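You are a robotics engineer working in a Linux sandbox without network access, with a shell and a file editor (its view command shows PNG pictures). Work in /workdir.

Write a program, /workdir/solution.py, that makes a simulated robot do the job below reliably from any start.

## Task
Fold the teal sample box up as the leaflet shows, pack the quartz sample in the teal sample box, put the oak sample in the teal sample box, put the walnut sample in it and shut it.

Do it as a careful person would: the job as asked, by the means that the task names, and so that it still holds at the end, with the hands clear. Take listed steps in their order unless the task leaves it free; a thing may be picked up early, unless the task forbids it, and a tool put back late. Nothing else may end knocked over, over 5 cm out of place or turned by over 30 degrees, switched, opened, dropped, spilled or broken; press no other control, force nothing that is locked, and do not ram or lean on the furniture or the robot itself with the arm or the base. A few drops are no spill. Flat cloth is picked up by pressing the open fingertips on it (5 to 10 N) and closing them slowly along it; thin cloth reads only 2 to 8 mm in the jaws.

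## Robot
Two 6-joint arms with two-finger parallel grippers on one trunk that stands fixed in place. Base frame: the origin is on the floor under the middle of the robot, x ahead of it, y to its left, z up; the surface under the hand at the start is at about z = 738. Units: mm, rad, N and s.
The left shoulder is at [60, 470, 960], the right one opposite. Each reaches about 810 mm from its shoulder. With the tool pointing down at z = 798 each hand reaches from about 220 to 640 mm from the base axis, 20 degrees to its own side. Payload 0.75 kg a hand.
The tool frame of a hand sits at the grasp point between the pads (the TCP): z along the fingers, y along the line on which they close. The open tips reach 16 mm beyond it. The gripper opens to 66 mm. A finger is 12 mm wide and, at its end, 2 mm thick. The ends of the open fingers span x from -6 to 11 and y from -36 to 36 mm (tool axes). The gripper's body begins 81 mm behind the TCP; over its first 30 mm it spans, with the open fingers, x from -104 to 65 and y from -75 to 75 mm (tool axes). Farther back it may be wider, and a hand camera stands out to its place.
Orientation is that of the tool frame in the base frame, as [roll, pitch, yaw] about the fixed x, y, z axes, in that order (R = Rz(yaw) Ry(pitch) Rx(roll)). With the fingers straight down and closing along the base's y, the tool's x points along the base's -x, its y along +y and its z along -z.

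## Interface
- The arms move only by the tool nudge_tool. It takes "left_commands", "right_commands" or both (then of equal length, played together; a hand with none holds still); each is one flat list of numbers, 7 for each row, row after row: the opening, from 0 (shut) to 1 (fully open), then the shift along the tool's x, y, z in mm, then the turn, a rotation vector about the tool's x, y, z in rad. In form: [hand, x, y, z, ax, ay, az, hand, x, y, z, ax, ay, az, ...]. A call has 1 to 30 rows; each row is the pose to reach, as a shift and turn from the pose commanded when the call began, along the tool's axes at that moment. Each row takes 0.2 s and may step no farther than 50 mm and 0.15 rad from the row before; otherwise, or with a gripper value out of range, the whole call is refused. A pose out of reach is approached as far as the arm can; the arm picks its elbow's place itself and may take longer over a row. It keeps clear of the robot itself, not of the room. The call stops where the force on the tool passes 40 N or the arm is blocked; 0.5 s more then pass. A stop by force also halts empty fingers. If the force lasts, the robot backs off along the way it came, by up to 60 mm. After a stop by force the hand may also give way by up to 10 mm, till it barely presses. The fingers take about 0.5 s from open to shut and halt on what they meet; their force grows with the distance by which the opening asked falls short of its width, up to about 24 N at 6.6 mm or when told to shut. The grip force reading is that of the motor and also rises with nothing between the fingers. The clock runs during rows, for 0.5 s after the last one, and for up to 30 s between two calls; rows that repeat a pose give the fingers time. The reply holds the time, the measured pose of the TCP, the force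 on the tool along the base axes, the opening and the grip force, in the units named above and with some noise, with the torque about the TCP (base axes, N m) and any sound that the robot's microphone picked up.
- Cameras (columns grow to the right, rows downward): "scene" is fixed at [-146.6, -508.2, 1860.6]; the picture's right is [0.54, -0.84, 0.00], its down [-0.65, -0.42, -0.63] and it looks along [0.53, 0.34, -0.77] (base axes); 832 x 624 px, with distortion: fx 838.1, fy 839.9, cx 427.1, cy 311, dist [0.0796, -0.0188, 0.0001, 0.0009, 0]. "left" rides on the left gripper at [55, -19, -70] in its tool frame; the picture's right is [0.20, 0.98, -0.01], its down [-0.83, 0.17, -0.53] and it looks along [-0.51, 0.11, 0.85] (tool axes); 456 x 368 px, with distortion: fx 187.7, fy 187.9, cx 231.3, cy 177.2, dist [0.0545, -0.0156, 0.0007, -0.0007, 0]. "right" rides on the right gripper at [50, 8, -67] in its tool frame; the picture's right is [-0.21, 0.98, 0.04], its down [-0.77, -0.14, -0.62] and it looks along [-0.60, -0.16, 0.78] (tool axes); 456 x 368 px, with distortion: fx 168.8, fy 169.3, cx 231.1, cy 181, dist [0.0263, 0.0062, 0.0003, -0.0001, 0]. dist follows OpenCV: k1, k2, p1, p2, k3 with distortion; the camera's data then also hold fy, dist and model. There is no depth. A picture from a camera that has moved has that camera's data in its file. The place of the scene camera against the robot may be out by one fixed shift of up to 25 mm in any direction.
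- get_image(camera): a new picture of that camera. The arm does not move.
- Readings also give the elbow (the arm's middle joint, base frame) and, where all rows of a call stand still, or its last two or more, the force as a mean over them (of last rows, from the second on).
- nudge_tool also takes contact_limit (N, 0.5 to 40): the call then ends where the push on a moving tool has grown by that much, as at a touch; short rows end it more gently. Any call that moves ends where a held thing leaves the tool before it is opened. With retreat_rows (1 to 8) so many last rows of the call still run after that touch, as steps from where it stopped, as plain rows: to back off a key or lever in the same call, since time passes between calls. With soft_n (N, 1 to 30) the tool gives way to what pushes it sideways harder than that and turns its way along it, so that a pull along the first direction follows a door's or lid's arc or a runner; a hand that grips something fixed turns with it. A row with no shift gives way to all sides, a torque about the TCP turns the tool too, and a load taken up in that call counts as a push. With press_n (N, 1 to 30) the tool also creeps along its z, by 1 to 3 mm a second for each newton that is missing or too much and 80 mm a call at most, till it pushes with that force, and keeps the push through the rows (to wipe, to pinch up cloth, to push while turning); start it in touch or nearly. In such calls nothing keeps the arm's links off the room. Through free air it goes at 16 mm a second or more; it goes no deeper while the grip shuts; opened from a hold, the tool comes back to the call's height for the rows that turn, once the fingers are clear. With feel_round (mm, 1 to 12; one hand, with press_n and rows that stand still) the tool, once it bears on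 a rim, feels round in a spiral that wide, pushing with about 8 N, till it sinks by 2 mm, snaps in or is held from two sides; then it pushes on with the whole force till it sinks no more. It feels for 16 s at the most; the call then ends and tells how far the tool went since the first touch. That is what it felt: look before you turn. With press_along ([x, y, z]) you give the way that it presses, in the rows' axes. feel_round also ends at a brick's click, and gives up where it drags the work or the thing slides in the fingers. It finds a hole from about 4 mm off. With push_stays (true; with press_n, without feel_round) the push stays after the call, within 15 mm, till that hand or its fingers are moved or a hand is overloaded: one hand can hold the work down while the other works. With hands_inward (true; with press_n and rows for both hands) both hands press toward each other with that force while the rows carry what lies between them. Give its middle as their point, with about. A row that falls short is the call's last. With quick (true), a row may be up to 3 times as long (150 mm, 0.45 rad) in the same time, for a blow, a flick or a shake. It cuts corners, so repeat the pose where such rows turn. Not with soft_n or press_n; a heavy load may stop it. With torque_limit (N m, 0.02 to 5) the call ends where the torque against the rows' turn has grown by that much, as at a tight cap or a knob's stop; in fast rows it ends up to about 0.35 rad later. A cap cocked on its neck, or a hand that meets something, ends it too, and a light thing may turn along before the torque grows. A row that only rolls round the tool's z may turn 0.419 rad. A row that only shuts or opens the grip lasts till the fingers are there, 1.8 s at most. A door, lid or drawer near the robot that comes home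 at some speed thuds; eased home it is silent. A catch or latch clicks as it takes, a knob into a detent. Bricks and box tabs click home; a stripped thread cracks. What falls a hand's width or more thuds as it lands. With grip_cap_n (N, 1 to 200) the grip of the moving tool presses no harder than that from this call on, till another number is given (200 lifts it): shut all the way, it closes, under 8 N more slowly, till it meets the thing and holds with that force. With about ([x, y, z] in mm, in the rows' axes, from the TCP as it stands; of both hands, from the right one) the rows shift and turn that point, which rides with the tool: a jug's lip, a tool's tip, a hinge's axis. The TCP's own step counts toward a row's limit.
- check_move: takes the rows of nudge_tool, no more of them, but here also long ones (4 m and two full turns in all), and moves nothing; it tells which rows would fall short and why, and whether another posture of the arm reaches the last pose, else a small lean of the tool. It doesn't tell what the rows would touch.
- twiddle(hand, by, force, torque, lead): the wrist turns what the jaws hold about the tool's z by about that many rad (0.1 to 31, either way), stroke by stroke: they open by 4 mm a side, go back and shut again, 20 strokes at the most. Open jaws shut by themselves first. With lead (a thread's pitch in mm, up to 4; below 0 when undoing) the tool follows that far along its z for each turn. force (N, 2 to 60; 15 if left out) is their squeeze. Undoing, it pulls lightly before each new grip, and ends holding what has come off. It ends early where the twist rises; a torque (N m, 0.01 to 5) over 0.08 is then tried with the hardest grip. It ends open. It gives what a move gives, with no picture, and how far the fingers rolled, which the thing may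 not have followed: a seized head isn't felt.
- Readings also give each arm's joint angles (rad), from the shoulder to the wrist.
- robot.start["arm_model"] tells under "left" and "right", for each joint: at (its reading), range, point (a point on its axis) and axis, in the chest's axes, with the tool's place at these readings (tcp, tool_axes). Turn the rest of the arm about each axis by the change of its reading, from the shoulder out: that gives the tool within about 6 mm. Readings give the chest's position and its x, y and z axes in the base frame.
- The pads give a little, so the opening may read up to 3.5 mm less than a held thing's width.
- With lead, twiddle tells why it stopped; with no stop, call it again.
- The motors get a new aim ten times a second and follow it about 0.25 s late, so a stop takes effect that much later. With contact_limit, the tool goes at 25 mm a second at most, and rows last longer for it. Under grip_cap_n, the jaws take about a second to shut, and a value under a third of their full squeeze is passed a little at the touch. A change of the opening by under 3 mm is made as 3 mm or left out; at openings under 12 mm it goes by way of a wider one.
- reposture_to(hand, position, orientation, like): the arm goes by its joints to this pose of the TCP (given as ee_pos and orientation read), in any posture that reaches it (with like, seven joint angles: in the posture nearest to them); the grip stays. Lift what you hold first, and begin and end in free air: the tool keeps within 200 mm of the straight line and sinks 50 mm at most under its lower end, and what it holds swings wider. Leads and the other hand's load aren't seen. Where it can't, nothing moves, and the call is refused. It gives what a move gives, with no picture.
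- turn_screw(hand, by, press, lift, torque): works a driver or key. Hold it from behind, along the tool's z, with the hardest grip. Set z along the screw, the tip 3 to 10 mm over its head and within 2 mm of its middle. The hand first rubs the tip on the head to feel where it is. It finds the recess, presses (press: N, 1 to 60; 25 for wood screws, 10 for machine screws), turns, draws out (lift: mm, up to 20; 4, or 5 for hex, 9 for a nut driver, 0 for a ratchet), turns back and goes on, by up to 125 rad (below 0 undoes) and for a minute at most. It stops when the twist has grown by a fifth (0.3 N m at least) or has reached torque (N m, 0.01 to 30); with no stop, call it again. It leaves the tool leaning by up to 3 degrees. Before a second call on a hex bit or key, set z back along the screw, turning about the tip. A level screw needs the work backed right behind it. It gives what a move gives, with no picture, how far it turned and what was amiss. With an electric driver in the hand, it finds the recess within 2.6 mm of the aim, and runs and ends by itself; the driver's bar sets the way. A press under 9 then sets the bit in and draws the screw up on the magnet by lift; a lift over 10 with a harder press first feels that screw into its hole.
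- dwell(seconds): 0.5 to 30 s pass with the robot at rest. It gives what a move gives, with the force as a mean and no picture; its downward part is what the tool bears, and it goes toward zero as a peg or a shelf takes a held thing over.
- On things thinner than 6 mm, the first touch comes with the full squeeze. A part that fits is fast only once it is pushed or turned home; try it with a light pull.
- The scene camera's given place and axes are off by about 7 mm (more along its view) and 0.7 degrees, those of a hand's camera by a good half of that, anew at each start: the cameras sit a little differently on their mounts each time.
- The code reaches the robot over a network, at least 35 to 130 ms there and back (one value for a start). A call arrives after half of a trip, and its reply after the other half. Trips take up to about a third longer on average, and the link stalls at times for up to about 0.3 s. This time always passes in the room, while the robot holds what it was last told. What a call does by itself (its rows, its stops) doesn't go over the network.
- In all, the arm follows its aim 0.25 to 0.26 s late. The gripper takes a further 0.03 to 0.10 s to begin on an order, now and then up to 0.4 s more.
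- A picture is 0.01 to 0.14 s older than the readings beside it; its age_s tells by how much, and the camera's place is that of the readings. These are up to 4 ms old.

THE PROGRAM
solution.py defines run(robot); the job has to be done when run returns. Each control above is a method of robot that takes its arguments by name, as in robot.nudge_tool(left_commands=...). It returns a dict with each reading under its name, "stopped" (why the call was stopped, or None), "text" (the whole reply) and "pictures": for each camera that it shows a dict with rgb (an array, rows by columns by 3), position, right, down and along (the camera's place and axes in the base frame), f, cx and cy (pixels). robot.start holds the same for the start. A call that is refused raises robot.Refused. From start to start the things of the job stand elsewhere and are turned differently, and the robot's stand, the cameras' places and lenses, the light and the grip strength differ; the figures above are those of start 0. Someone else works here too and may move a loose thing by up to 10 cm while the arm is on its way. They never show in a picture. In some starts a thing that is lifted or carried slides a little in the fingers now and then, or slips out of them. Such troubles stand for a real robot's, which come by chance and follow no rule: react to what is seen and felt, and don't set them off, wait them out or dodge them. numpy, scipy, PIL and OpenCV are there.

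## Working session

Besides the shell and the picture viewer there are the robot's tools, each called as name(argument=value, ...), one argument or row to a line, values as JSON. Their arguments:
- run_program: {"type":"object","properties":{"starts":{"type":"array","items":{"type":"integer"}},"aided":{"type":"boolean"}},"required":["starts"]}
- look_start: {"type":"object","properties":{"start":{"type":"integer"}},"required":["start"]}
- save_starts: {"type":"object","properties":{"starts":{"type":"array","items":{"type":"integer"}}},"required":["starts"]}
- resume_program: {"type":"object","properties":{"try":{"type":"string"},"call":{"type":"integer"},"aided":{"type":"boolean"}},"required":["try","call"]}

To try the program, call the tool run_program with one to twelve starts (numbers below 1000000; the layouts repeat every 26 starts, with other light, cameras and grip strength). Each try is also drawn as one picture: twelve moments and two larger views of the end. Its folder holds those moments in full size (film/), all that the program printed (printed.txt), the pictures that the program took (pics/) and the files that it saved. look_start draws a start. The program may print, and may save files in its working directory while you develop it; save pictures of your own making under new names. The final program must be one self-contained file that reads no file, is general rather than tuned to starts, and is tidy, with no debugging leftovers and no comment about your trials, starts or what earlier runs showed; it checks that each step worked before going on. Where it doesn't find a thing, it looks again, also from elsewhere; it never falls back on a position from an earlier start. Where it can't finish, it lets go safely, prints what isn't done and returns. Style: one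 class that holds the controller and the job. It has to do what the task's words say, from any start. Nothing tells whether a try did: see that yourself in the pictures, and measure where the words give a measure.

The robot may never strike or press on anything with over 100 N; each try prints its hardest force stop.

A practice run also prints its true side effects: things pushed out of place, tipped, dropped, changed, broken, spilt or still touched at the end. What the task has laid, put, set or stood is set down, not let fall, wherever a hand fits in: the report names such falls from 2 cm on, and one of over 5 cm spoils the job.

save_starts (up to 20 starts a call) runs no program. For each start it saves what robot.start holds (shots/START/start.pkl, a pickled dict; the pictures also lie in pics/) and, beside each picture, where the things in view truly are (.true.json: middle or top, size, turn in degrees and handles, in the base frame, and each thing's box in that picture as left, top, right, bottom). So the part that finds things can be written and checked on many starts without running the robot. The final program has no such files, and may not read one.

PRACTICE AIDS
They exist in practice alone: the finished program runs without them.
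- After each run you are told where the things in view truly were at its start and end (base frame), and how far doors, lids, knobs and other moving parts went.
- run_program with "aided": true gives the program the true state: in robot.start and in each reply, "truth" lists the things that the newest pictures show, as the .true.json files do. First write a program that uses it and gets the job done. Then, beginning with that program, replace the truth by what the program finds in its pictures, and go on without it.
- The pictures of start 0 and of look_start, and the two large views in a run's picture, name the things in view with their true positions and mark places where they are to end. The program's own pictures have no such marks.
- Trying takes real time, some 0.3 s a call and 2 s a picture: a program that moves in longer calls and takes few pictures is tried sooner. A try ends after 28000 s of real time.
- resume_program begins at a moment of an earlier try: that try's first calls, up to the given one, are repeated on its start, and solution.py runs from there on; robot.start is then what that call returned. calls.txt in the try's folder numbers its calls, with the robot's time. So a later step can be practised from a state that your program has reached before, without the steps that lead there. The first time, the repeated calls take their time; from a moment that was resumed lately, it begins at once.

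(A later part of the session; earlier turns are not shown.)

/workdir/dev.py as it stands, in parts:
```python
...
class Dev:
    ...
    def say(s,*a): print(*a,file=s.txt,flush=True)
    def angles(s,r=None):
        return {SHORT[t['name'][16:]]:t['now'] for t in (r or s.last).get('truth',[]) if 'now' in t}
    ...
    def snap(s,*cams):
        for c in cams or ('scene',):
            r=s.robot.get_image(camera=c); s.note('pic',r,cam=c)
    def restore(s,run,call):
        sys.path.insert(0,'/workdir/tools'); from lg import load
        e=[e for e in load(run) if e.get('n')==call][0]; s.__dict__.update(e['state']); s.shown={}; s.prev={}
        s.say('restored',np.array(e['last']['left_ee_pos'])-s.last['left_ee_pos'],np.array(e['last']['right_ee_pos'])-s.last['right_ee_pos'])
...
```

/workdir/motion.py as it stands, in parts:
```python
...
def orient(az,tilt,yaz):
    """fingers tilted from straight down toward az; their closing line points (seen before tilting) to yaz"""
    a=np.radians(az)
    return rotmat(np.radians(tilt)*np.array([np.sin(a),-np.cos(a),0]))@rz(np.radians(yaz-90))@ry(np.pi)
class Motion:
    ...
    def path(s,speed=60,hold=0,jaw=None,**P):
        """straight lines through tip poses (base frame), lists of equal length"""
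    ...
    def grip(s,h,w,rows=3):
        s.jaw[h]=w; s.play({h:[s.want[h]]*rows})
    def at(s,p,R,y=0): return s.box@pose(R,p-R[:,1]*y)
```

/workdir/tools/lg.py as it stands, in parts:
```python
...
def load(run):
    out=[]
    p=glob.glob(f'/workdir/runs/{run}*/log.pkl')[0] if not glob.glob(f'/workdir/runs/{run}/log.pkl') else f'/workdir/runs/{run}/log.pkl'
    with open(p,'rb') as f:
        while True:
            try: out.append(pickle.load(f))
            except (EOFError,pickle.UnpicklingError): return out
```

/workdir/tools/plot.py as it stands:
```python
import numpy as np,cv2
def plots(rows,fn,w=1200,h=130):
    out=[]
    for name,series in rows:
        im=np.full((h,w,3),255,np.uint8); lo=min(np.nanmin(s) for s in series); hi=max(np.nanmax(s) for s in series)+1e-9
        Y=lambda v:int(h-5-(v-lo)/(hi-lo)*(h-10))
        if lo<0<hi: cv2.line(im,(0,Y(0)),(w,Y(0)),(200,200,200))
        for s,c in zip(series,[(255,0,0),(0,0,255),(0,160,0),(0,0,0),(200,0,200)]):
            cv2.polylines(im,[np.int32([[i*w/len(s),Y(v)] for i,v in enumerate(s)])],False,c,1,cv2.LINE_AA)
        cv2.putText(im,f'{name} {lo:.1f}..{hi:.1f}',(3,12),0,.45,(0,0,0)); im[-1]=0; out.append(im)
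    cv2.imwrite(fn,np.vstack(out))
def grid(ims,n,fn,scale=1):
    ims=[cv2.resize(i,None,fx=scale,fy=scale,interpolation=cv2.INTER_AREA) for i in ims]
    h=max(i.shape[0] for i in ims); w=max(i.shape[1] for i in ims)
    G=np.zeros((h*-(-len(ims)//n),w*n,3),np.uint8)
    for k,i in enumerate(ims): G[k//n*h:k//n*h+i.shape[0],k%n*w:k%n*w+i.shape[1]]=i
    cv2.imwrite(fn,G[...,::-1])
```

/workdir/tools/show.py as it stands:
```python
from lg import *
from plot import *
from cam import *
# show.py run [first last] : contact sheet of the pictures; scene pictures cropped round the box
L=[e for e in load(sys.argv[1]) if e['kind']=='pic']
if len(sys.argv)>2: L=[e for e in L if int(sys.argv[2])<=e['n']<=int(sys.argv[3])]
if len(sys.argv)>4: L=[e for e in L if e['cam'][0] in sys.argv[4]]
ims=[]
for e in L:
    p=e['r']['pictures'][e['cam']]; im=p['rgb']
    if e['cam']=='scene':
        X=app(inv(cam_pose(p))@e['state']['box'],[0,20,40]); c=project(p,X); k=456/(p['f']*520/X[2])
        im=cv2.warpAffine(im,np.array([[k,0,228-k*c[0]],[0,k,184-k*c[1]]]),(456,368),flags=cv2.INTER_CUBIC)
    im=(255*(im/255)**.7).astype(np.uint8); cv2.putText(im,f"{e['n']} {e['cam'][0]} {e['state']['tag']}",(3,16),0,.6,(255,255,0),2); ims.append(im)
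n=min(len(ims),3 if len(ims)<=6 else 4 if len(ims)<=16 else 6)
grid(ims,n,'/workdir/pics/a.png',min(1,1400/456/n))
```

```bash
cd /workdir && ls && cat kin.py && cat cam.py
```

```text
__pycache__
cam.py
dev.py
dev0.py
kin.py
motion.py
pics
runs
shots
solution.py
start0
tools
v.sh
import numpy as np
from scipy.spatial.transform import Rotation as Rot
SIDE={'left':-1.0,'right':1.0}
SHOULDER={'left':np.array([60.,470.,960.]),'right':np.array([60.,-470.,960.])}
UPPER=np.hypot(59.55,300.); KNEE=np.arctan2(59.55,300.); FORE=300.; HAND=199.7
QLO=np.array([-3.054,-1.815,0.035,-3.054,-1.832,-3.054]); QHI=np.array([3.054,1.2217,3.106,3.054,2.199,3.054])
def rx(a): c,s=np.cos(a),np.sin(a); return np.array([[1,0,0],[0,c,-s],[0,s,c]])
def ry(a): c,s=np.cos(a),np.sin(a); return np.array([[c,0,s],[0,1,0],[-s,0,c]])
def rz(a): c,s=np.cos(a),np.sin(a); return np.array([[c,-s,0],[s,c,0],[0,0,1]])
def pose(R=None,p=(0,0,0)):
    T=np.eye(4); T[:3,3]=p
    if R is not None: T[:3,:3]=R
    return T
def inv(T): return pose(T[:3,:3].T,-T[:3,:3].T@T[:3,3])
def app(T,P): return np.asarray(P,float)@T[:3,:3].T+T[:3,3]
def unit(v): v=np.asarray(v,float); return v/np.linalg.norm(v)
def rotvec(R): return Rot.from_matrix(R).as_rotvec()
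def rotmat(v): return Rot.from_rotvec(v).as_matrix()
def chain(h,q):
    s=SIDE[h]; S=SHOULDER[h]
    R0=rz(s*q[0]); R1=R0@ry(q[1]); E=S+R1@[59.55,0,300.]
    R2=R1@ry(q[2]); W=E+R2[:,2]*FORE; R3=R2@rz(s*q[3]); R4=R3@ry(q[4]); R5=R4@rz(s*q[5])
    P=np.array([S,S,E,W,W,W]); A=np.array([[0,0,s],R0[:,1],R0[:,1],s*R2[:,2],R3[:,1],s*R4[:,2]])
    return pose(R5,W+HAND*R5[:,2]),P,A
def fk(h,q): return chain(h,q)[0]
def jac(h,q,pt=(0,0,0)):
    T,P,A=chain(h,q); return np.vstack([np.cross(A,app(T,pt)-P).T,A.T])
def ik(h,T,near=None):
    """joint angles and by how many mm the wrist falls short"""
    s=SIDE[h]; w=T[:3,3]-HAND*T[:3,2]-SHOULDER[h]
    yaw=np.arctan2(w[1],w[0]); r=np.hypot(w[0],w[1]); d=np.hypot(r,w[2])
    short=d-(UPPER+FORE-1e-6); d=min(d,UPPER+FORE-1e-6)
    bend=np.arccos((d*d-UPPER**2-FORE**2)/(2*UPPER*FORE))
    q1=np.arctan2(r,w[2])-np.arctan2(FORE*np.sin(bend),UPPER+FORE*np.cos(bend))-KNEE; q2=bend+KNEE
    M=(rz(yaw)@ry(q1+q2)).T@T[:3,:3]
    b=np.arccos(np.clip(M[2,2],-1,1)); a=np.arctan2(M[1,2],M[0,2]); c=np.arctan2(M[2,1],-M[2,0])
    wrap=lambda x:(x+np.pi)%(2*np.pi)-np.pi
    opts=[np.array([s*yaw,q1,q2,s*a,b,s*c]),np.array([s*yaw,q1,q2,s*wrap(a+np.pi),-b,s*wrap(c+np.pi)])]
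    q=opts[0] if near is None else min(opts,key=lambda o:np.abs(wrap(o-near)).sum())
    return q,short
def read_pose(r,h): return pose(Rot.from_euler('xyz',r[h+'_orientation']).as_matrix(),r[h+'_ee_pos'])
def read_q(r,h): return np.array(r[h+'_joint angles'])[[0,1,3,4,5,6]]
def tool(az,tilt,roll=0):
    """fingers pointing down, tilted by tilt toward azimuth az; roll about the fingers (deg)"""
    return rz(np.radians(az))@ry(np.pi-np.radians(tilt))@rz(np.radians(roll))
def blend(A,B,u):
    return pose(A[:3,:3]@rotmat(u*rotvec(A[:3,:3].T@B[:3,:3])),A[:3,3]+u*(B[:3,3]-A[:3,3]))
import numpy as np, cv2
from kin import *
def cam_pose(p):
    R=np.array([p['right'],p['down'],p['along']],float).T
    u,_,v=np.linalg.svd(R); return pose(u@v,p['position'])
def project(p,X):
    """X in camera axes"""
    z=np.maximum(X[...,2],1e-3); x=X[...,0]/z; y=X[...,1]/z
    k1,k2,p1,p2,k3=p['dist']; r2=np.minimum(x*x+y*y,3.5)
    g=1+r2*(k1+r2*(k2+r2*k3))
    xc=np.clip(x,-2,2); yc=np.clip(y,-2,2)
    return np.stack([p['cx']+p['f']*(x*g+2*p1*xc*yc+p2*(r2+2*xc*xc)),p['cy']+p['fy']*(y*g+p1*(r2+2*yc*yc)+2*p2*xc*yc)],-1)
def rays(p,uv):
    K=np.array([[p['f'],0,p['cx']],[0,p['fy'],p['cy']],[0,0,1]])
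    n=cv2.undistortPointsIter(np.asarray(uv,float).reshape(-1,1,2),K,np.array(p['dist'],float),None,None,(3,30,1e-9)).reshape(-1,2)
    return np.c_[n,np.ones(len(n))]
def rectify(p,Tcb,xr,yr,res,z=0):
    """Tcb: camera from box; picture has y to the right, x down"""
    X,Y=np.meshgrid(np.arange(*xr,res),np.arange(*yr,res),indexing='ij')
    C=app(Tcb,np.stack([X,Y,np.full_like(X,z)],-1))
    uv=project(p,C).astype(np.float32); uv[C[...,2]<10]=-9
    return cv2.remap(p['rgb'],uv[...,0],uv[...,1],cv2.INTER_CUBIC)
```

```bash
cd /workdir && cat motion.py && cat dev.py && cat solution.py && cat v.sh
```

```text
import re
from cam import *
HANDS=('left','right')
TIP=pose(None,[2.0,0.0,15.0])
FRICTION=np.array([3.0,12.0,7.0,3.0,3.5,2.0])*1e-3
STIFF=np.array([85.,300.,220.,78.,37.,10.])
SOFTLO=QLO+[.05,.05,.5,.1,.05,.06]; SOFTHI=QHI-[.05,.06,.05,.1,.05,.06]
BODY=[[0,y,-102,29] for y in (-54,-20,20,54)]+[[-75,0,-115,36],[0,0,-150,38],[0,0,-200,40]]
FINGER=[[12,13,-60,15.9],[-12,13,-60,15.9],[0,10,-35,15.9],[1,7,-15,11],[2,3,3,6]]
OTHER={'left':'right','right':'left'}
class Halt(Exception): pass
def heading(az,tilt):
    a,t=np.radians([az,tilt]); return np.array([np.sin(t)*np.cos(a),np.sin(t)*np.sin(a),-np.cos(t)])
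def orient(az,tilt,yaz):
    """fingers tilted from straight down toward az; their closing line points (seen before tilting) to yaz"""
    a=np.radians(az)
    return rotmat(np.radians(tilt)*np.array([np.sin(a),-np.cos(a),0]))@rz(np.radians(yaz-90))@ry(np.pi)
class Motion:
    def __init__(s,robot):
        s.robot=robot; s.last=robot.start
        s.cmd={h:read_pose(s.last,h) for h in HANDS}
        s.jaw={h:min(66.,s.last[h+'_gripper_width']) for h in HANDS}
        s.off={h:np.zeros(6) for h in HANDS}
        s.want={h:s.joints(h) for h in HANDS}
        s.lean={h:np.zeros(6) for h in HANDS}
        s.bias={h:np.zeros(6) for h in HANDS}
        s.box=np.eye(4); s.floor=750.
        s.mount={h:inv(read_pose(s.last,h))@cam_pose(s.last['pictures'][h]) for h in HANDS if h in s.last['pictures']}
        s.force={h:np.zeros(3) for h in HANDS}
    def joints(s,h):
        q=read_q(s.last,h); J=jac(h,q)[:3]
        return q+J.T@np.linalg.solve(J@J.T+np.eye(3)*100**2,np.array(s.last[h+'_ee_pos'])-fk(h,q)[:3,3])
    def tip(s,h,q=None): return fk(h,(s.joints(h) if q is None else q)+s.off[h])@TIP
    def goal(s,h): return s.tip(h,s.want[h])
    def balls(s,h,q,jaw=None):
        """spheres that wrap the hand and forearm: centres, radii, last joint that moves them"""
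        T,P,A=chain(h,q+s.off[h]); w=(s.jaw[h] if jaw is None else jaw)/2
        L=np.array([*BODY,[*s.mount[h][:3,3]-[0,0,8],17]]+[[x,k*(w+y),z,r] for k in (1,-1) for x,y,z,r in FINGER])
        C=np.vstack([app(T,L[:,:3]),[P[3]+u*(P[2]-P[3]) for u in (.15,.3,.5)]])
        return C,np.r_[L[:,3],[34]*3],np.r_[[5]*len(L),[2]*3]
    def gaps(s,h,C,r,other):
        """clearances and the directions in which they grow"""
        d=np.c_[np.maximum(C[:,0]-185,0),0*r,np.maximum(C[:,2]-833,0)]+[1e-3,0,1e-3]; n=np.linalg.norm(d,axis=1)
        G=[(n-r-10,d/n[:,None]),(np.where(r>16,C[:,2]-r-s.floor,99),np.tile([0,0,1.],(len(r),1)))]
        if other is not None:
            D=C[:,None]-other[0]; n=np.linalg.norm(D,axis=2); g=n-r[:,None]-other[1]-10; k=g.argmin(1); i=np.arange(len(r))
            G.append((g[i,k],D[i,k]/n[i,k,None]))
        return G
    def solve(s,h,T,near,other=None,stay=3.,jaw=None,firm=(25,25,25)):
        q=near.copy(); firm=np.array(firm,float)
        for it in range(40):
            F,P,A=chain(h,q+s.off[h]); F=F@TIP
            J=[np.cross(A,F[:3,3]-P).T*3,firm[:,None]*(F[:3,:3].T@A.T),stay*np.eye(6)]
            e=[3*(T[:3,3]-F[:3,3]),firm*rotvec(F[:3,:3].T@T[:3,:3]),stay*(near-q)]
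            over=np.clip(q,SOFTLO,SOFTHI)-q; J.append(np.diag(600.*(over!=0))); e.append(600*over)
            C,r,j=s.balls(h,q,jaw); worst=0
            for g,n in s.gaps(h,C,r,other):
                for i in np.where(g<0)[0]:
                    J.append(1.5*(np.cross(A,C[i]-P)@n[i]*(np.arange(6)<=j[i]))[None]); e.append([-1.5*g[i]]); worst=max(worst,-g[i])
            J=np.vstack(J); d=np.linalg.solve(J.T@J+np.eye(6)*(20+it*it*2),J.T@np.concatenate(e))
            q=q+d*min(1,.25/(abs(d).max()+1e-12))
            if abs(d).max()<2e-4: break
        miss=max(np.linalg.norm(e[0])/3,worst/3,abs(over).max()*100)
        return q,miss,np.linalg.norm(e[1])/25
    def best(s,h,T,other=None):
        out=[]
        for b in (1,-1):
            q=ik(h,T@inv(TIP))[0]
            if b<0: q[3:]=(q[3]%(2*np.pi))-np.pi,-q[4],(q[5]%(2*np.pi))-np.pi
            q,miss,turn=s.solve(h,T,np.clip(q-s.off[h],SOFTLO,SOFTHI),other,stay=.3)
            out.append((miss+3*turn+.15*abs(q[3])+.03*abs(q[5]),miss,q))
        _,miss,q=min(out,key=lambda o:o[0])
        if miss>2: raise Halt(f'{h} cannot reach {T[:3,3].round()} {q.round(2)} {miss:.1f}')
        return q
    def play(s,Q,jaws=None,**kw):
        n=len(next(iter(Q.values())))
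        for i in range(0,n,30):
            args={};rows={}
            for h in Q:
                I=inv(s.cmd[h]); rows[h]=[]; args[h+'_commands']=[]; lean=s.lean[h]; want=s.want[h]
                for k in range(i,min(n,i+30)):
                    q=Q[h][k]; lean=np.clip(lean+(q-want)/.0015,-1,1); want=q
                    push=jac(h,q+s.off[h],TIP[:3,3])[:3].T@s.force[h]*1e-3/STIFF
                    T=fk(h,np.clip(q+FRICTION*lean-s.bias[h]+push,QLO,QHI)); D=I@T
                    if jaws and h in jaws: s.jaw[h]=jaws[h][k]
                    rows[h].append((T,want,lean)); args[h+'_commands']+=[float(x) for x in (s.jaw[h]/66,*D[:3,3],*rotvec(D[:3,:3]))]
            s.last=s.robot.nudge_tool(**args,**kw)
            m=re.search(r'(?:stopped in|as the arm can:) row (\d+)',s.last['text'])
            for h in Q: s.cmd[h],s.want[h],s.lean[h]=rows[h][int(m.group(1))-1 if m else -1]
            if s.last['stopped']:
                for h in Q: s.cmd[h]=read_pose(s.last,h); s.want[h]=s.joints(h); s.lean[h]=np.zeros(6)
            s.note('move')
            if m or s.last['stopped']: raise Halt(s.last['stopped'] or [l for l in s.last['text'].split('\n') if 'arm can' in l][0])
    def note(s,*a,**k): pass
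    def path(s,speed=60,hold=0,jaw=None,**P):
        """straight lines through tip poses (base frame), lists of equal length"""
        P={h:[s.goal(h)]+(list(v) if isinstance(v,list) else [v]) for h,v in P.items()}
        Q={h:[s.want[h]] for h in P}
        for k in range(1,len(next(iter(P.values())))):
            n=max(int(max(np.linalg.norm(v[k][:3,3]-v[k-1][:3,3])/(speed*.2),np.linalg.norm(rotvec(v[k][:3,:3].T@v[k-1][:3,:3]))/min(.1,speed*.0015)))+1 for v in P.values())
            for i in range(n):
                for h,v in P.items():
                    o=OTHER[h]; q,miss,turn=s.solve(h,blend(v[k-1],v[k],(i+1)/n),Q[h][-1],s.balls(o,Q[o][-1] if o in Q else s.want[o]),stay=8.)
                    if miss>2: raise Halt(f'{h} cannot reach {v[k][:3,3].round()} {q.round(2)} {miss:.1f}')
                    Q[h].append(q)
        parts=np.max([abs(np.diff(q,axis=0)).max(1) for q in Q.values()],0)//.1+1
        Q={h:[a+(b-a)*(i+1)/n for a,b,n in zip(q,q[1:],parts) for i in range(int(n))]+q[-1:]*hold for h,q in Q.items()}
        s.play(Q,{h:np.r_[np.linspace(s.jaw[h],w,len(Q[h])-hold+1)[1:],[w]*hold] for h,w in (jaw or {}).items()})
    def swing(s,**T):
        """joint-space move"""
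        E={}
        for h in T:
            o=OTHER[h]; E[h]=s.best(h,T[h],s.balls(o,E.get(o,s.want[o])) if o in E or o not in T else None)
        n=2
        for h in T:
            F=[fk(h,s.want[h]+u*(E[h]-s.want[h])) for u in np.linspace(0,1,9)]
            n=max(n,int(8*1.57*max(max(np.linalg.norm(a[:3,3]-b[:3,3])/36,np.linalg.norm(rotvec(a[:3,:3].T@b[:3,:3]))/.125) for a,b in zip(F,F[1:])))+2)
        s.play({h:[s.want[h]+(.5-.5*np.cos(np.pi*(i+1)/n))*(E[h]-s.want[h]) for i in range(n)] for h in T})
    def settle(s,*hands,tol=1.0):
        for k in range(4):
            Q={}
            for h in hands:
                if np.linalg.norm(s.tip(h)[:3,3]-s.goal(h)[:3,3])>tol:
                    q=s.joints(h); Q[h]=[s.want[h]]; e=q-s.want[h]
                    s.bias[h]=np.clip(s.bias[h]+.7*e,-.04,.04); s.want[h]=s.want[h]+np.sign(e)*np.maximum(abs(e)-.001,0)
            if not Q: return
            s.play(Q)
    def grip(s,h,w,rows=3):
        s.jaw[h]=w; s.play({h:[s.want[h]]*rows})
    def at(s,p,R,y=0): return s.box@pose(R,p-R[:,1]*y)
import pickle,time,os,sys,traceback
from motion import *
np.set_printoptions(linewidth=200,suppress=True,precision=1)
SHORT={'left side':'Ls','right side':'Rs','left front ear':'Lfe','right front ear':'Rfe','left back ear':'Lbe','right back ear':'Rbe','front wall':'fw','wall top':'wt','inner wall':'iw','back wall':'bw','lid':'lid','left lid wing':'Lw','right lid wing':'Rw','lid flap':'flap'}
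class Dev:
    calls=0; quiet=False
    def settle(s,*a,**k):
        q=s.quiet; s.quiet=True; super().settle(*a,**k); s.quiet=q
    def begin(s):
        s.f=open('log.pkl','wb'); s.txt=open('log.txt','w'); s.tag=''; s.shown={}; s.prev={}
        pickle.dump(dict(kind='start',r=s.robot.start),s.f)
    def say(s,*a): print(*a,file=s.txt,flush=True)
    def angles(s,r=None):
        return {SHORT[t['name'][16:]]:t['now'] for t in (r or s.last).get('truth',[]) if 'now' in t}
    def true_box(s,r=None):
        th={t['name'][16:]:t for t in (r or s.last).get('truth',[]) if t['name'].startswith('teal')}
        M={'':(0,0),'left side':(-91.5,0),'right side':(91.5,0),'front wall':(0,-96.5),'back wall':(0,96.6)}
        ks=[k for k in M if k in th]
        if len(ks)<2: return None
        A=np.array([[*M[k],0] for k in ks]); B=np.array([th[k].get('pivot',th[k]['centre']) for k in ks]); a=A-A.mean(0); b=B-B.mean(0)
        y=np.arctan2((a[:,0]*b[:,1]-a[:,1]*b[:,0]).sum(),(a[:,:2]*b[:,:2]).sum()); s.tilt=th.get('',{}).get('tilt')
        return pose(rz(y),B.mean(0)-rz(y)@A.mean(0))
    def state(s): return {k:v for k,v in s.__dict__.items() if k not in('quiet','robot','f','txt','last','views')}
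    def note(s,kind,r=None,**k):
        s.calls+=1
        pickle.dump(dict(kind=kind,r=r or s.last,last=s.last,state=s.state(),n=s.calls,**k),s.f); s.f.flush()
        if kind!='move': return
        out=f'{s.calls} {s.tag}'
        for h in HANDS:
            I=inv(s.box); p=(I@s.tip(h))[:3,3]; g=(I@s.goal(h))[:3,3]
            key=np.r_[p,g,s.last[h+'_gripper_width']]
            if h in s.prev and abs(key-s.prev[h]).max()<1: continue
            s.prev[h]=key
            out+=' %s(%.0f %.0f %.1f|%.0f %.0f %.0f|w%.0f F%.0f)'%(h[0].upper(),*p,*(p-g),s.last[h+'_gripper_width'],np.linalg.norm(s.last[h+'_ft_force']))
        A=s.angles(); B=s.true_box()
        if B is not None:
            D=inv(s.box)@B; A.update(bx=D[0,3],by=D[1,3],bz=D[2,3],byaw=np.degrees(np.arctan2(D[1,0],D[0,0])),tilt=s.tilt or 0)
        for n,a in A.items():
            if abs(a-s.shown.get(n,0))>=1.2: out+=f' {n}={a:.0f}'; s.shown[n]=a
        for l in s.last['text'].split('\n'):
            if not l.startswith(('left_','right_','t:','chest','stops so')) and 'allow' not in l: out+=' !'+l[:200]
        if not s.quiet or '!' in out: s.say(out)
    def snap(s,*cams):
        for c in cams or ('scene',):
            r=s.robot.get_image(camera=c); s.note('pic',r,cam=c)
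    def restore(s,run,call):
        sys.path.insert(0,'/workdir/tools'); from lg import load
        e=[e for e in load(run) if e.get('n')==call][0]; s.__dict__.update(e['state']); s.shown={}; s.prev={}
        s.say('restored',np.array(e['last']['left_ee_pos'])-s.last['left_ee_pos'],np.array(e['last']['right_ee_pos'])-s.last['right_ee_pos'])
class X(Dev,Motion):
    def __init__(s,robot):
        Motion.__init__(s,robot); s.begin()
    def known(s):
        s.off={'left':np.array([42.6,15,-12,-124.3,1,-6.1])*1e-3,'right':np.array([5.8,2,5,7.2,-34,56.8])*1e-3}
        c,y=pickle.load(open('/workdir/shots/poses.pkl','rb'))[1]; s.box=pose(rz(y),c)
def guarded(job,cls=None):
    def run(robot):
        s=(cls or X)(robot)
        try: job(s)
        except Exception as e:
            s.say('9999 EXC',repr(e)[:300],[(f.name,f.lineno) for f in traceback.extract_tb(e.__traceback__)][1:])
            s.snap('scene')
    return run
import sys; sys.path.insert(0,'/workdir')
from dev import *
@guarded
def run(s):
    s.restore('016',61); at=s.at; s.quiet=True
    for tilt,F,co in ((20,9,0),(12,9,0),(25,9,.8),(15,13,.5)):
        s.snap('scene'); s.box=s.true_box()
        f=lambda *p,a=0:at(np.array(p),orient(90,tilt-co*a,90),-34); s.force['right']=np.zeros(3)
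        s.path(right=f(-115,-163,10)); s.settle('right'); s.say(tilt,F,co)
        s.path(right=[f(-115,-158,2),f(-115,-157,-2),f(-115,-154,-2)],speed=20); o=''
        for a in [0,0,4,8,12,16,20,25,30,35,40,45,50]:
            t=np.radians(a); s.force['right']=s.box[:3,:3]@[0,np.cos(t),-np.sin(t)]*F
            s.path(right=f(-115,-93-61*np.cos(t),-2+61*np.sin(t),a=a),speed=20); A=s.angles(); b=np.radians(A['Lfe'])
            p=app(inv(s.true_box())@s.tip('right'),[0,-34,0])-[0,-93,0]; p=rx(b)@p
            s.say(s.calls,a,p,(s.box[:3,:3].T@s.last['right_ft_force']).round(),A['Lfe'],A['Ls'])
            if a>6 and A['Lfe']<a/2: break
        else: break
        if A['Lfe']>3: break
    s.snap('scene','right')
#!/bin/bash
# v.sh [first last cams]: log of the newest run and its contact sheet
r=$(ls -d /workdir/runs/*/ | sort -V | tail -1); r=$(basename $r); echo $r
awk -v a=${1:-0} -v b=${2:-99999} '{if($1+0>0)n=$1+0; if(n>=a&&n<=b)print}' /workdir/runs/$r/log.txt | cut -c1-700
cd /workdir/tools; python3 show.py $r ${1:-0} ${2:-99999} $3 2>&1 | tail -1
```

View /workdir/start0/pics/000_scene.png

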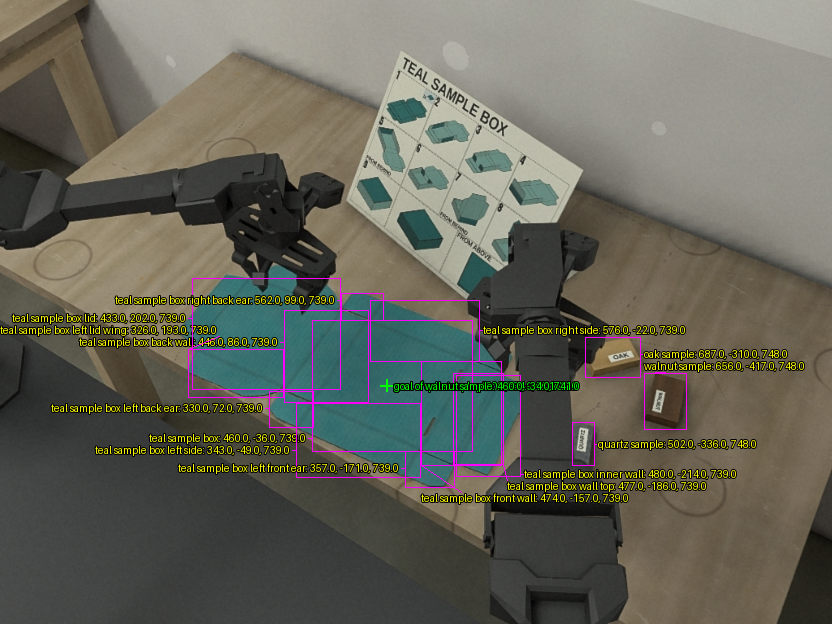

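```bash
cd /workdir && ./v.sh; ls runs; ls shots/1 shots/1/pics; cat tools/show.py tools/lg.py
```

```text
017_start1
restored [-0.1  0.   0.1] [ 0.1 -0.1  0. ]
20 9 0
65 0 [-117.   -61.2   -1.9] [ -7. -14.   7.] -0.0 0.0
66 0 [-117.   -61.1   -1.9] [ -8. -13.   7.] -0.0 0.0
67 4 [-117.3  -61.1   -2.1] [ 2. -7. -6.] 0.7 0.1
68 8 [-117.2  -60.9   -2.2] [ 3. -8. -6.] 4.6 0.1
69 12 [-117.   -60.7   -2.2] [ 1. -7. -5.] 8.1 0.1
70 16 [-117.8  -60.6   -2.4] [ 0. -8. -5.] 12.5 0.0
71 20 [-117.4  -60.4   -2.1] [-1. -7. -4.] 17.2 0.0
72 25 [-117.3  -60.    -2.4] [-1. -6. -4.] 21.4 0.0
73 30 [-117.4  -59.8   -2.3] [-0. -6. -3.] 26.6 0.0
74 35 [-117.7  -59.8   -2.6] [-2. -6. -2.] 32.6 -0.0
75 40 [-117.7  -59.7   -2.5] [ 1. -5. -2.] 37.3 -0.0
76 45 [-117.5  -59.3   -2.3] [ 1. -5. -2.] 41.2 -0.0
77 50 [-117.4  -59.3   -2.2] [ 2. -5. -3.] 45.9 -0.0
003_start0
004_start0
004_start1
005_start1
006_start1
007_start1
008_start1
009_start1
010_start1
011_start1
012_start1
013_start1
014_start1
015_start1
016_start1
017_start1
shots/1:
pics
start.pkl

shots/1/pics:
000_left.json
000_left.png
000_left.true.json
000_right.json
000_right.png
000_right.true.json
000_scene.json
000_scene.png
000_scene.true.json
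from lg import *
from plot import *
from cam import *
# show.py run [first last] : contact sheet of the pictures; scene pictures cropped round the box
L=[e for e in load(sys.argv[1]) if e['kind']=='pic']
if len(sys.argv)>2: L=[e for e in L if int(sys.argv[2])<=e['n']<=int(sys.argv[3])]
if len(sys.argv)>4: L=[e for e in L if e['cam'][0] in sys.argv[4]]
ims=[]
for e in L:
    p=e['r']['pictures'][e['cam']]; im=p['rgb']
    if e['cam']=='scene':
        X=app(inv(cam_pose(p))@e['state']['box'],[0,20,40]); c=project(p,X); k=456/(p['f']*520/X[2])
        im=cv2.warpAffine(im,np.array([[k,0,228-k*c[0]],[0,k,184-k*c[1]]]),(456,368),flags=cv2.INTER_CUBIC)
    im=(255*(im/255)**.7).astype(np.uint8); cv2.putText(im,f"{e['n']} {e['cam'][0]} {e['state']['tag']}",(3,16),0,.6,(255,255,0),2); ims.append(im)
n=min(len(ims),3 if len(ims)<=6 else 4 if len(ims)<=16 else 6)
grid(ims,n,'/workdir/pics/a.png',min(1,1400/456/n))
import pickle,sys,glob
sys.path.insert(0,'/workdir')
def load(run):
    out=[]
    p=glob.glob(f'/workdir/runs/{run}*/log.pkl')[0] if not glob.glob(f'/workdir/runs/{run}/log.pkl') else f'/workdir/runs/{run}/log.pkl'
    with open(p,'rb') as f:
        while True:
            try: out.append(pickle.load(f))
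            except (EOFError,pickle.UnpicklingError): return out
```

View /workdir/pics/a.png

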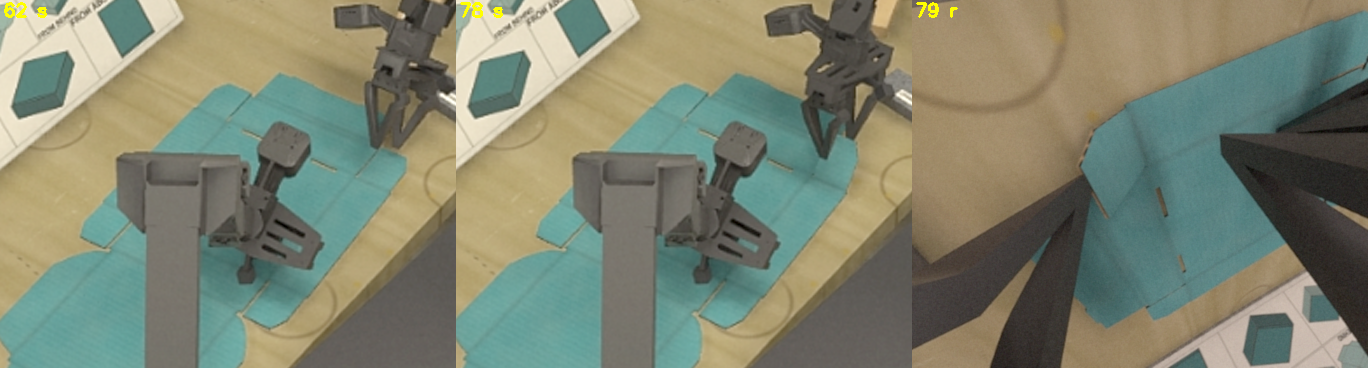

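```bash
cd /workdir && python3 -c "
import json
for t in json.load(open('shots/1/pics/000_scene.true.json')): print(t)
" | cut -c1-520; ls pics
```

```text
time_s
things
a.png
b.png
leaf.png
m0.png
m1.png
m2.png
```

View /workdir/pics/leaf.png

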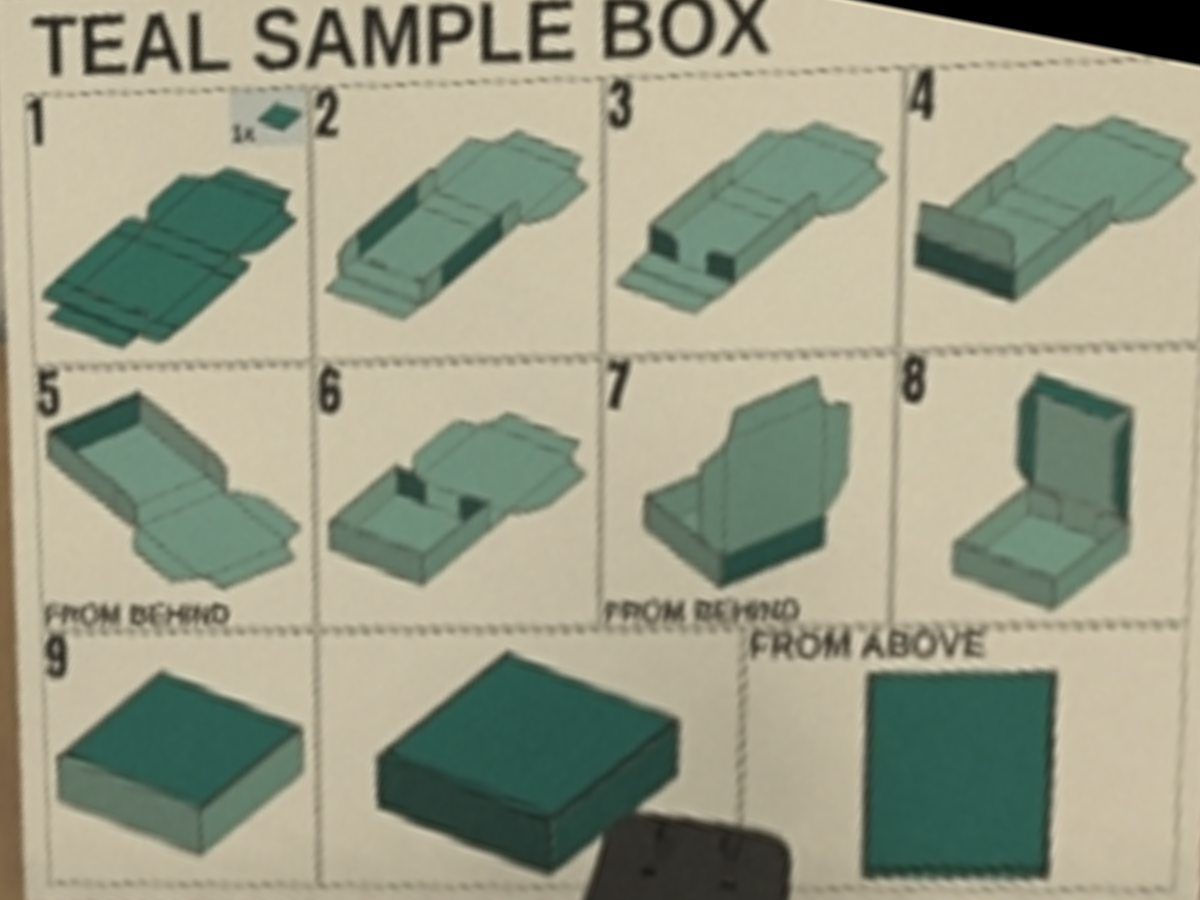

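```bash
cd /workdir && python3 -c "
import json
for t in json.load(open('shots/1/pics/000_scene.true.json'))['things']: print(t)
" | cut -c1-520; python3 -c "
import pickle,numpy as np
P=pickle.load(open('/workdir/shots/poses.pkl','rb'))
for k in (P if isinstance(P,dict) else range(len(P))): print(k,np.round(P[k][0]),round(np.degrees(P[k][1])),end=' | ')
"
```

```text
{'name': 'teal sample box', 'centre': [433.0, 4.0, 744.0], 'size': [183.0, 193.0, 3.0], 'yaw': 10.0, 'tilt': 0, 'foot_top_z': [742.0, 745.0], 'box': [288, 303, 415, 380]}
{'name': 'quartz sample', 'centre': [353.0, -285.0, 752.0], 'size': [80.0, 48.0, 20.0], 'yaw': 177.0, 'tilt': 0, 'foot_top_z': [742.0, 762.0], 'box': [449, 256, 491, 291]}
{'name': 'teal sample box inside', 'top': [433.0, 6.0, 745.0], 'size': [156.0, 156.0], 'yaw': 10.0}
{'name': 'oak sample', 'centre': [490.0, -388.0, 752.0], 'size': [80.0, 48.0, 20.0], 'yaw': 115.0, 'tilt': 0, 'foot_top_z': [742.0, 762.0], 'box': [437, 209, 465, 239]}
{'name': 'walnut sample', 'centre': [369.0, -420.0, 752.0], 'size': [80.0, 48.0, 20.0], 'yaw': -111.0, 'tilt': 0, 'foot_top_z': [742.0, 762.0], 'box': [480, 225, 522, 255]}
{'name': 'teal sample box left side', 'centre': [317.0, -16.0, 744.0], 'moves': 'turns', 'axis': [-0.17, 0.98, 0.0], 'pivot': [343.0, -12.0, 744.0], 'now': 0.0, 'shut_open': [90.0, 0.0], 'box': [365, 319, 435, 389]}
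{'name': 'teal sample box left back ear', 'centre': [296.0, 104.0, 744.0], 'handles': [[303.0, 127.0, 744.0]], 'moves': 'turns', 'axis': [0.98, 0.17, 0.0], 'pivot': [301.0, 75.0, 744.0], 'now': 0.0, 'shut_open': [90.0, 0.0], 'box': [350, 379, 386, 407]}
{'name': 'teal sample box back wall', 'centre': [412.0, 125.0, 744.0], 'moves': 'turns', 'axis': [0.98, 0.17, 0.0], 'pivot': [416.0, 99.0, 744.0], 'now': -0.0, 'shut_open': [90.0, 0.0], 'box': [273, 344, 364, 398]}
{'name': 'teal sample box left front ear', 'centre': [339.0, -137.0, 744.0], 'handles': [[353.0, -157.0, 744.0]], 'moves': 'turns', 'axis': [-0.98, -0.17, 0.0], 'pivot': [333.0, -108.0, 744.0], 'now': -0.0, 'shut_open': [90.0, 0.0], 'box': [416, 303, 444, 328]}
{'name': 'teal sample box front wall', 'centre': [454.0, -116.0, 744.0], 'moves': 'turns', 'axis': [-0.98, -0.17, 0.0], 'pivot': [450.0, -91.0, 744.0], 'now': -0.0, 'shut_open': [90.0, 0.0], 'box': [366, 278, 428, 319]}
{'name': 'teal sample box right side', 'centre': [548.0, 25.0, 744.0], 'moves': 'turns', 'axis': [0.17, -0.98, 0.0], 'pivot': [523.0, 20.0, 744.0], 'now': 0.0, 'shut_open': [90.0, 0.0], 'box': [270, 280, 327, 343]}
{'name': 'teal sample box wall top', 'centre': [459.0, -145.0, 744.0], 'moves': 'turns', 'axis': [-0.98, -0.17, 0.0], 'pivot': [459.0, -141.0, 744.0], 'now': -0.0, 'shut_open': [90.0, 0.0], 'box': [367, 276, 427, 303]}
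{'name': 'teal sample box right back ear', 'centre': [527.0, 144.0, 744.0], 'handles': [[519.0, 165.0, 744.0]], 'moves': 'turns', 'axis': [0.98, 0.17, 0.0], 'pivot': [533.0, 117.0, 744.0], 'now': 0.0, 'shut_open': [90.0, 0.0], 'box': [257, 334, 288, 361]}
{'name': 'teal sample box left lid wing', 'centre': [285.0, 225.0, 744.0], 'handles': [[268.0, 233.0, 744.0]], 'moves': 'turns', 'axis': [-0.17, 0.98, 0.0], 'pivot': [305.0, 225.0, 744.0], 'now': 0.0, 'shut_open': [90.0, 0.0], 'box': [293, 398, 352, 464]}
{'name': 'teal sample box lid', 'centre': [391.0, 240.0, 744.0], 'moves': 'turns', 'axis': [0.98, 0.17, 0.0], 'pivot': [407.0, 150.0, 744.0], 'now': 0.0, 'shut_open': [90.0, 0.0], 'box': [216, 361, 348, 466]}
{'name': 'teal sample box inner wall', 'centre': [464.0, -173.0, 744.0], 'handles': [[467.0, -189.0, 744.0]], 'moves': 'turns', 'axis': [-0.98, -0.17, 0.0], 'pivot': [460.0, -148.0, 744.0], 'now': 0.0, 'shut_open': [90.0, 0.0], 'box': [367, 260, 437, 302]}
0 [460. -36. 739.] 7 | 1 [433.   4. 744.] 10 | 2 [436. -33. 742.] 48 | 3 [ 520. -188.  743.] -6 | 4 [482. 263. 736.] 14 | 5 [494.   5. 745.] -6 | 6 [369. 203. 738.] -6 | 7 [410.  69. 735.] -1 | 8 [415.  82. 732.] 21 | 9 [357. 150. 734.] -9 | 10 [355. 171. 735.] -8 | 11 [417. -76. 739.] 7 | 12 [490.   8. 748.] 21 | 13 [505.  19. 741.] 14 | 14 [483.  48. 744.] 4 | 15 [390.  80. 751.] 13 | 16 [502. -64. 743.] 7 | 17 [470.  83. 736.] 10 | 18 [385. 243. 734.] 8 | 19 [288. -67. 750.] 15 | 20 [333. 156. 736.] 16 | 21 [386. 209. 738.] -1 | 22 [417.  58. 740.] -4 | 23 [488. 191. 737.] 11 | 24 [436.  84. 744.] 32 | 25 [440. 156. 735.] -18 | 
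```

```bash
cd /workdir && cat > solution.py <<'E'
import sys; sys.path.insert(0,'/workdir')
from dev import *
@guarded
def run(s):
    s.restore('017',77); at=s.at; s.quiet=True
    s.snap('scene'); s.force['right']=np.zeros(3)
    def f(a,r=52):
        t=np.radians(a); return at(np.array([-115,-93-r*np.cos(t)-2*np.sin(t),r*np.sin(t)-2*np.cos(t)]),orient(90,20,90),-34)
    cur=50
    s.path(right=[f(46,59),f(44,55)],speed=20)
    for amax,hold in ((60,0),(75,0),(90,0),(90,15),(105,0),(120,0),(135,0),(150,0),(165,0),(165,15)):
        s.path(right=[f(a) for a in np.linspace(cur,amax,10)],speed=60,hold=hold); A=s.angles(); F=s.last['right_ft_force']
        cur=25
        s.path(right=[f(a) for a in np.linspace(amax,cur,10)],speed=80); B=s.angles()
        s.grip('right',66,10)
        s.say(s.calls,amax,hold,A['Lfe'],F,'->',B['Lfe'],s.angles()['Lfe'],B['Ls'])
    s.snap('scene','right')
E
```

```text
(no output)
```

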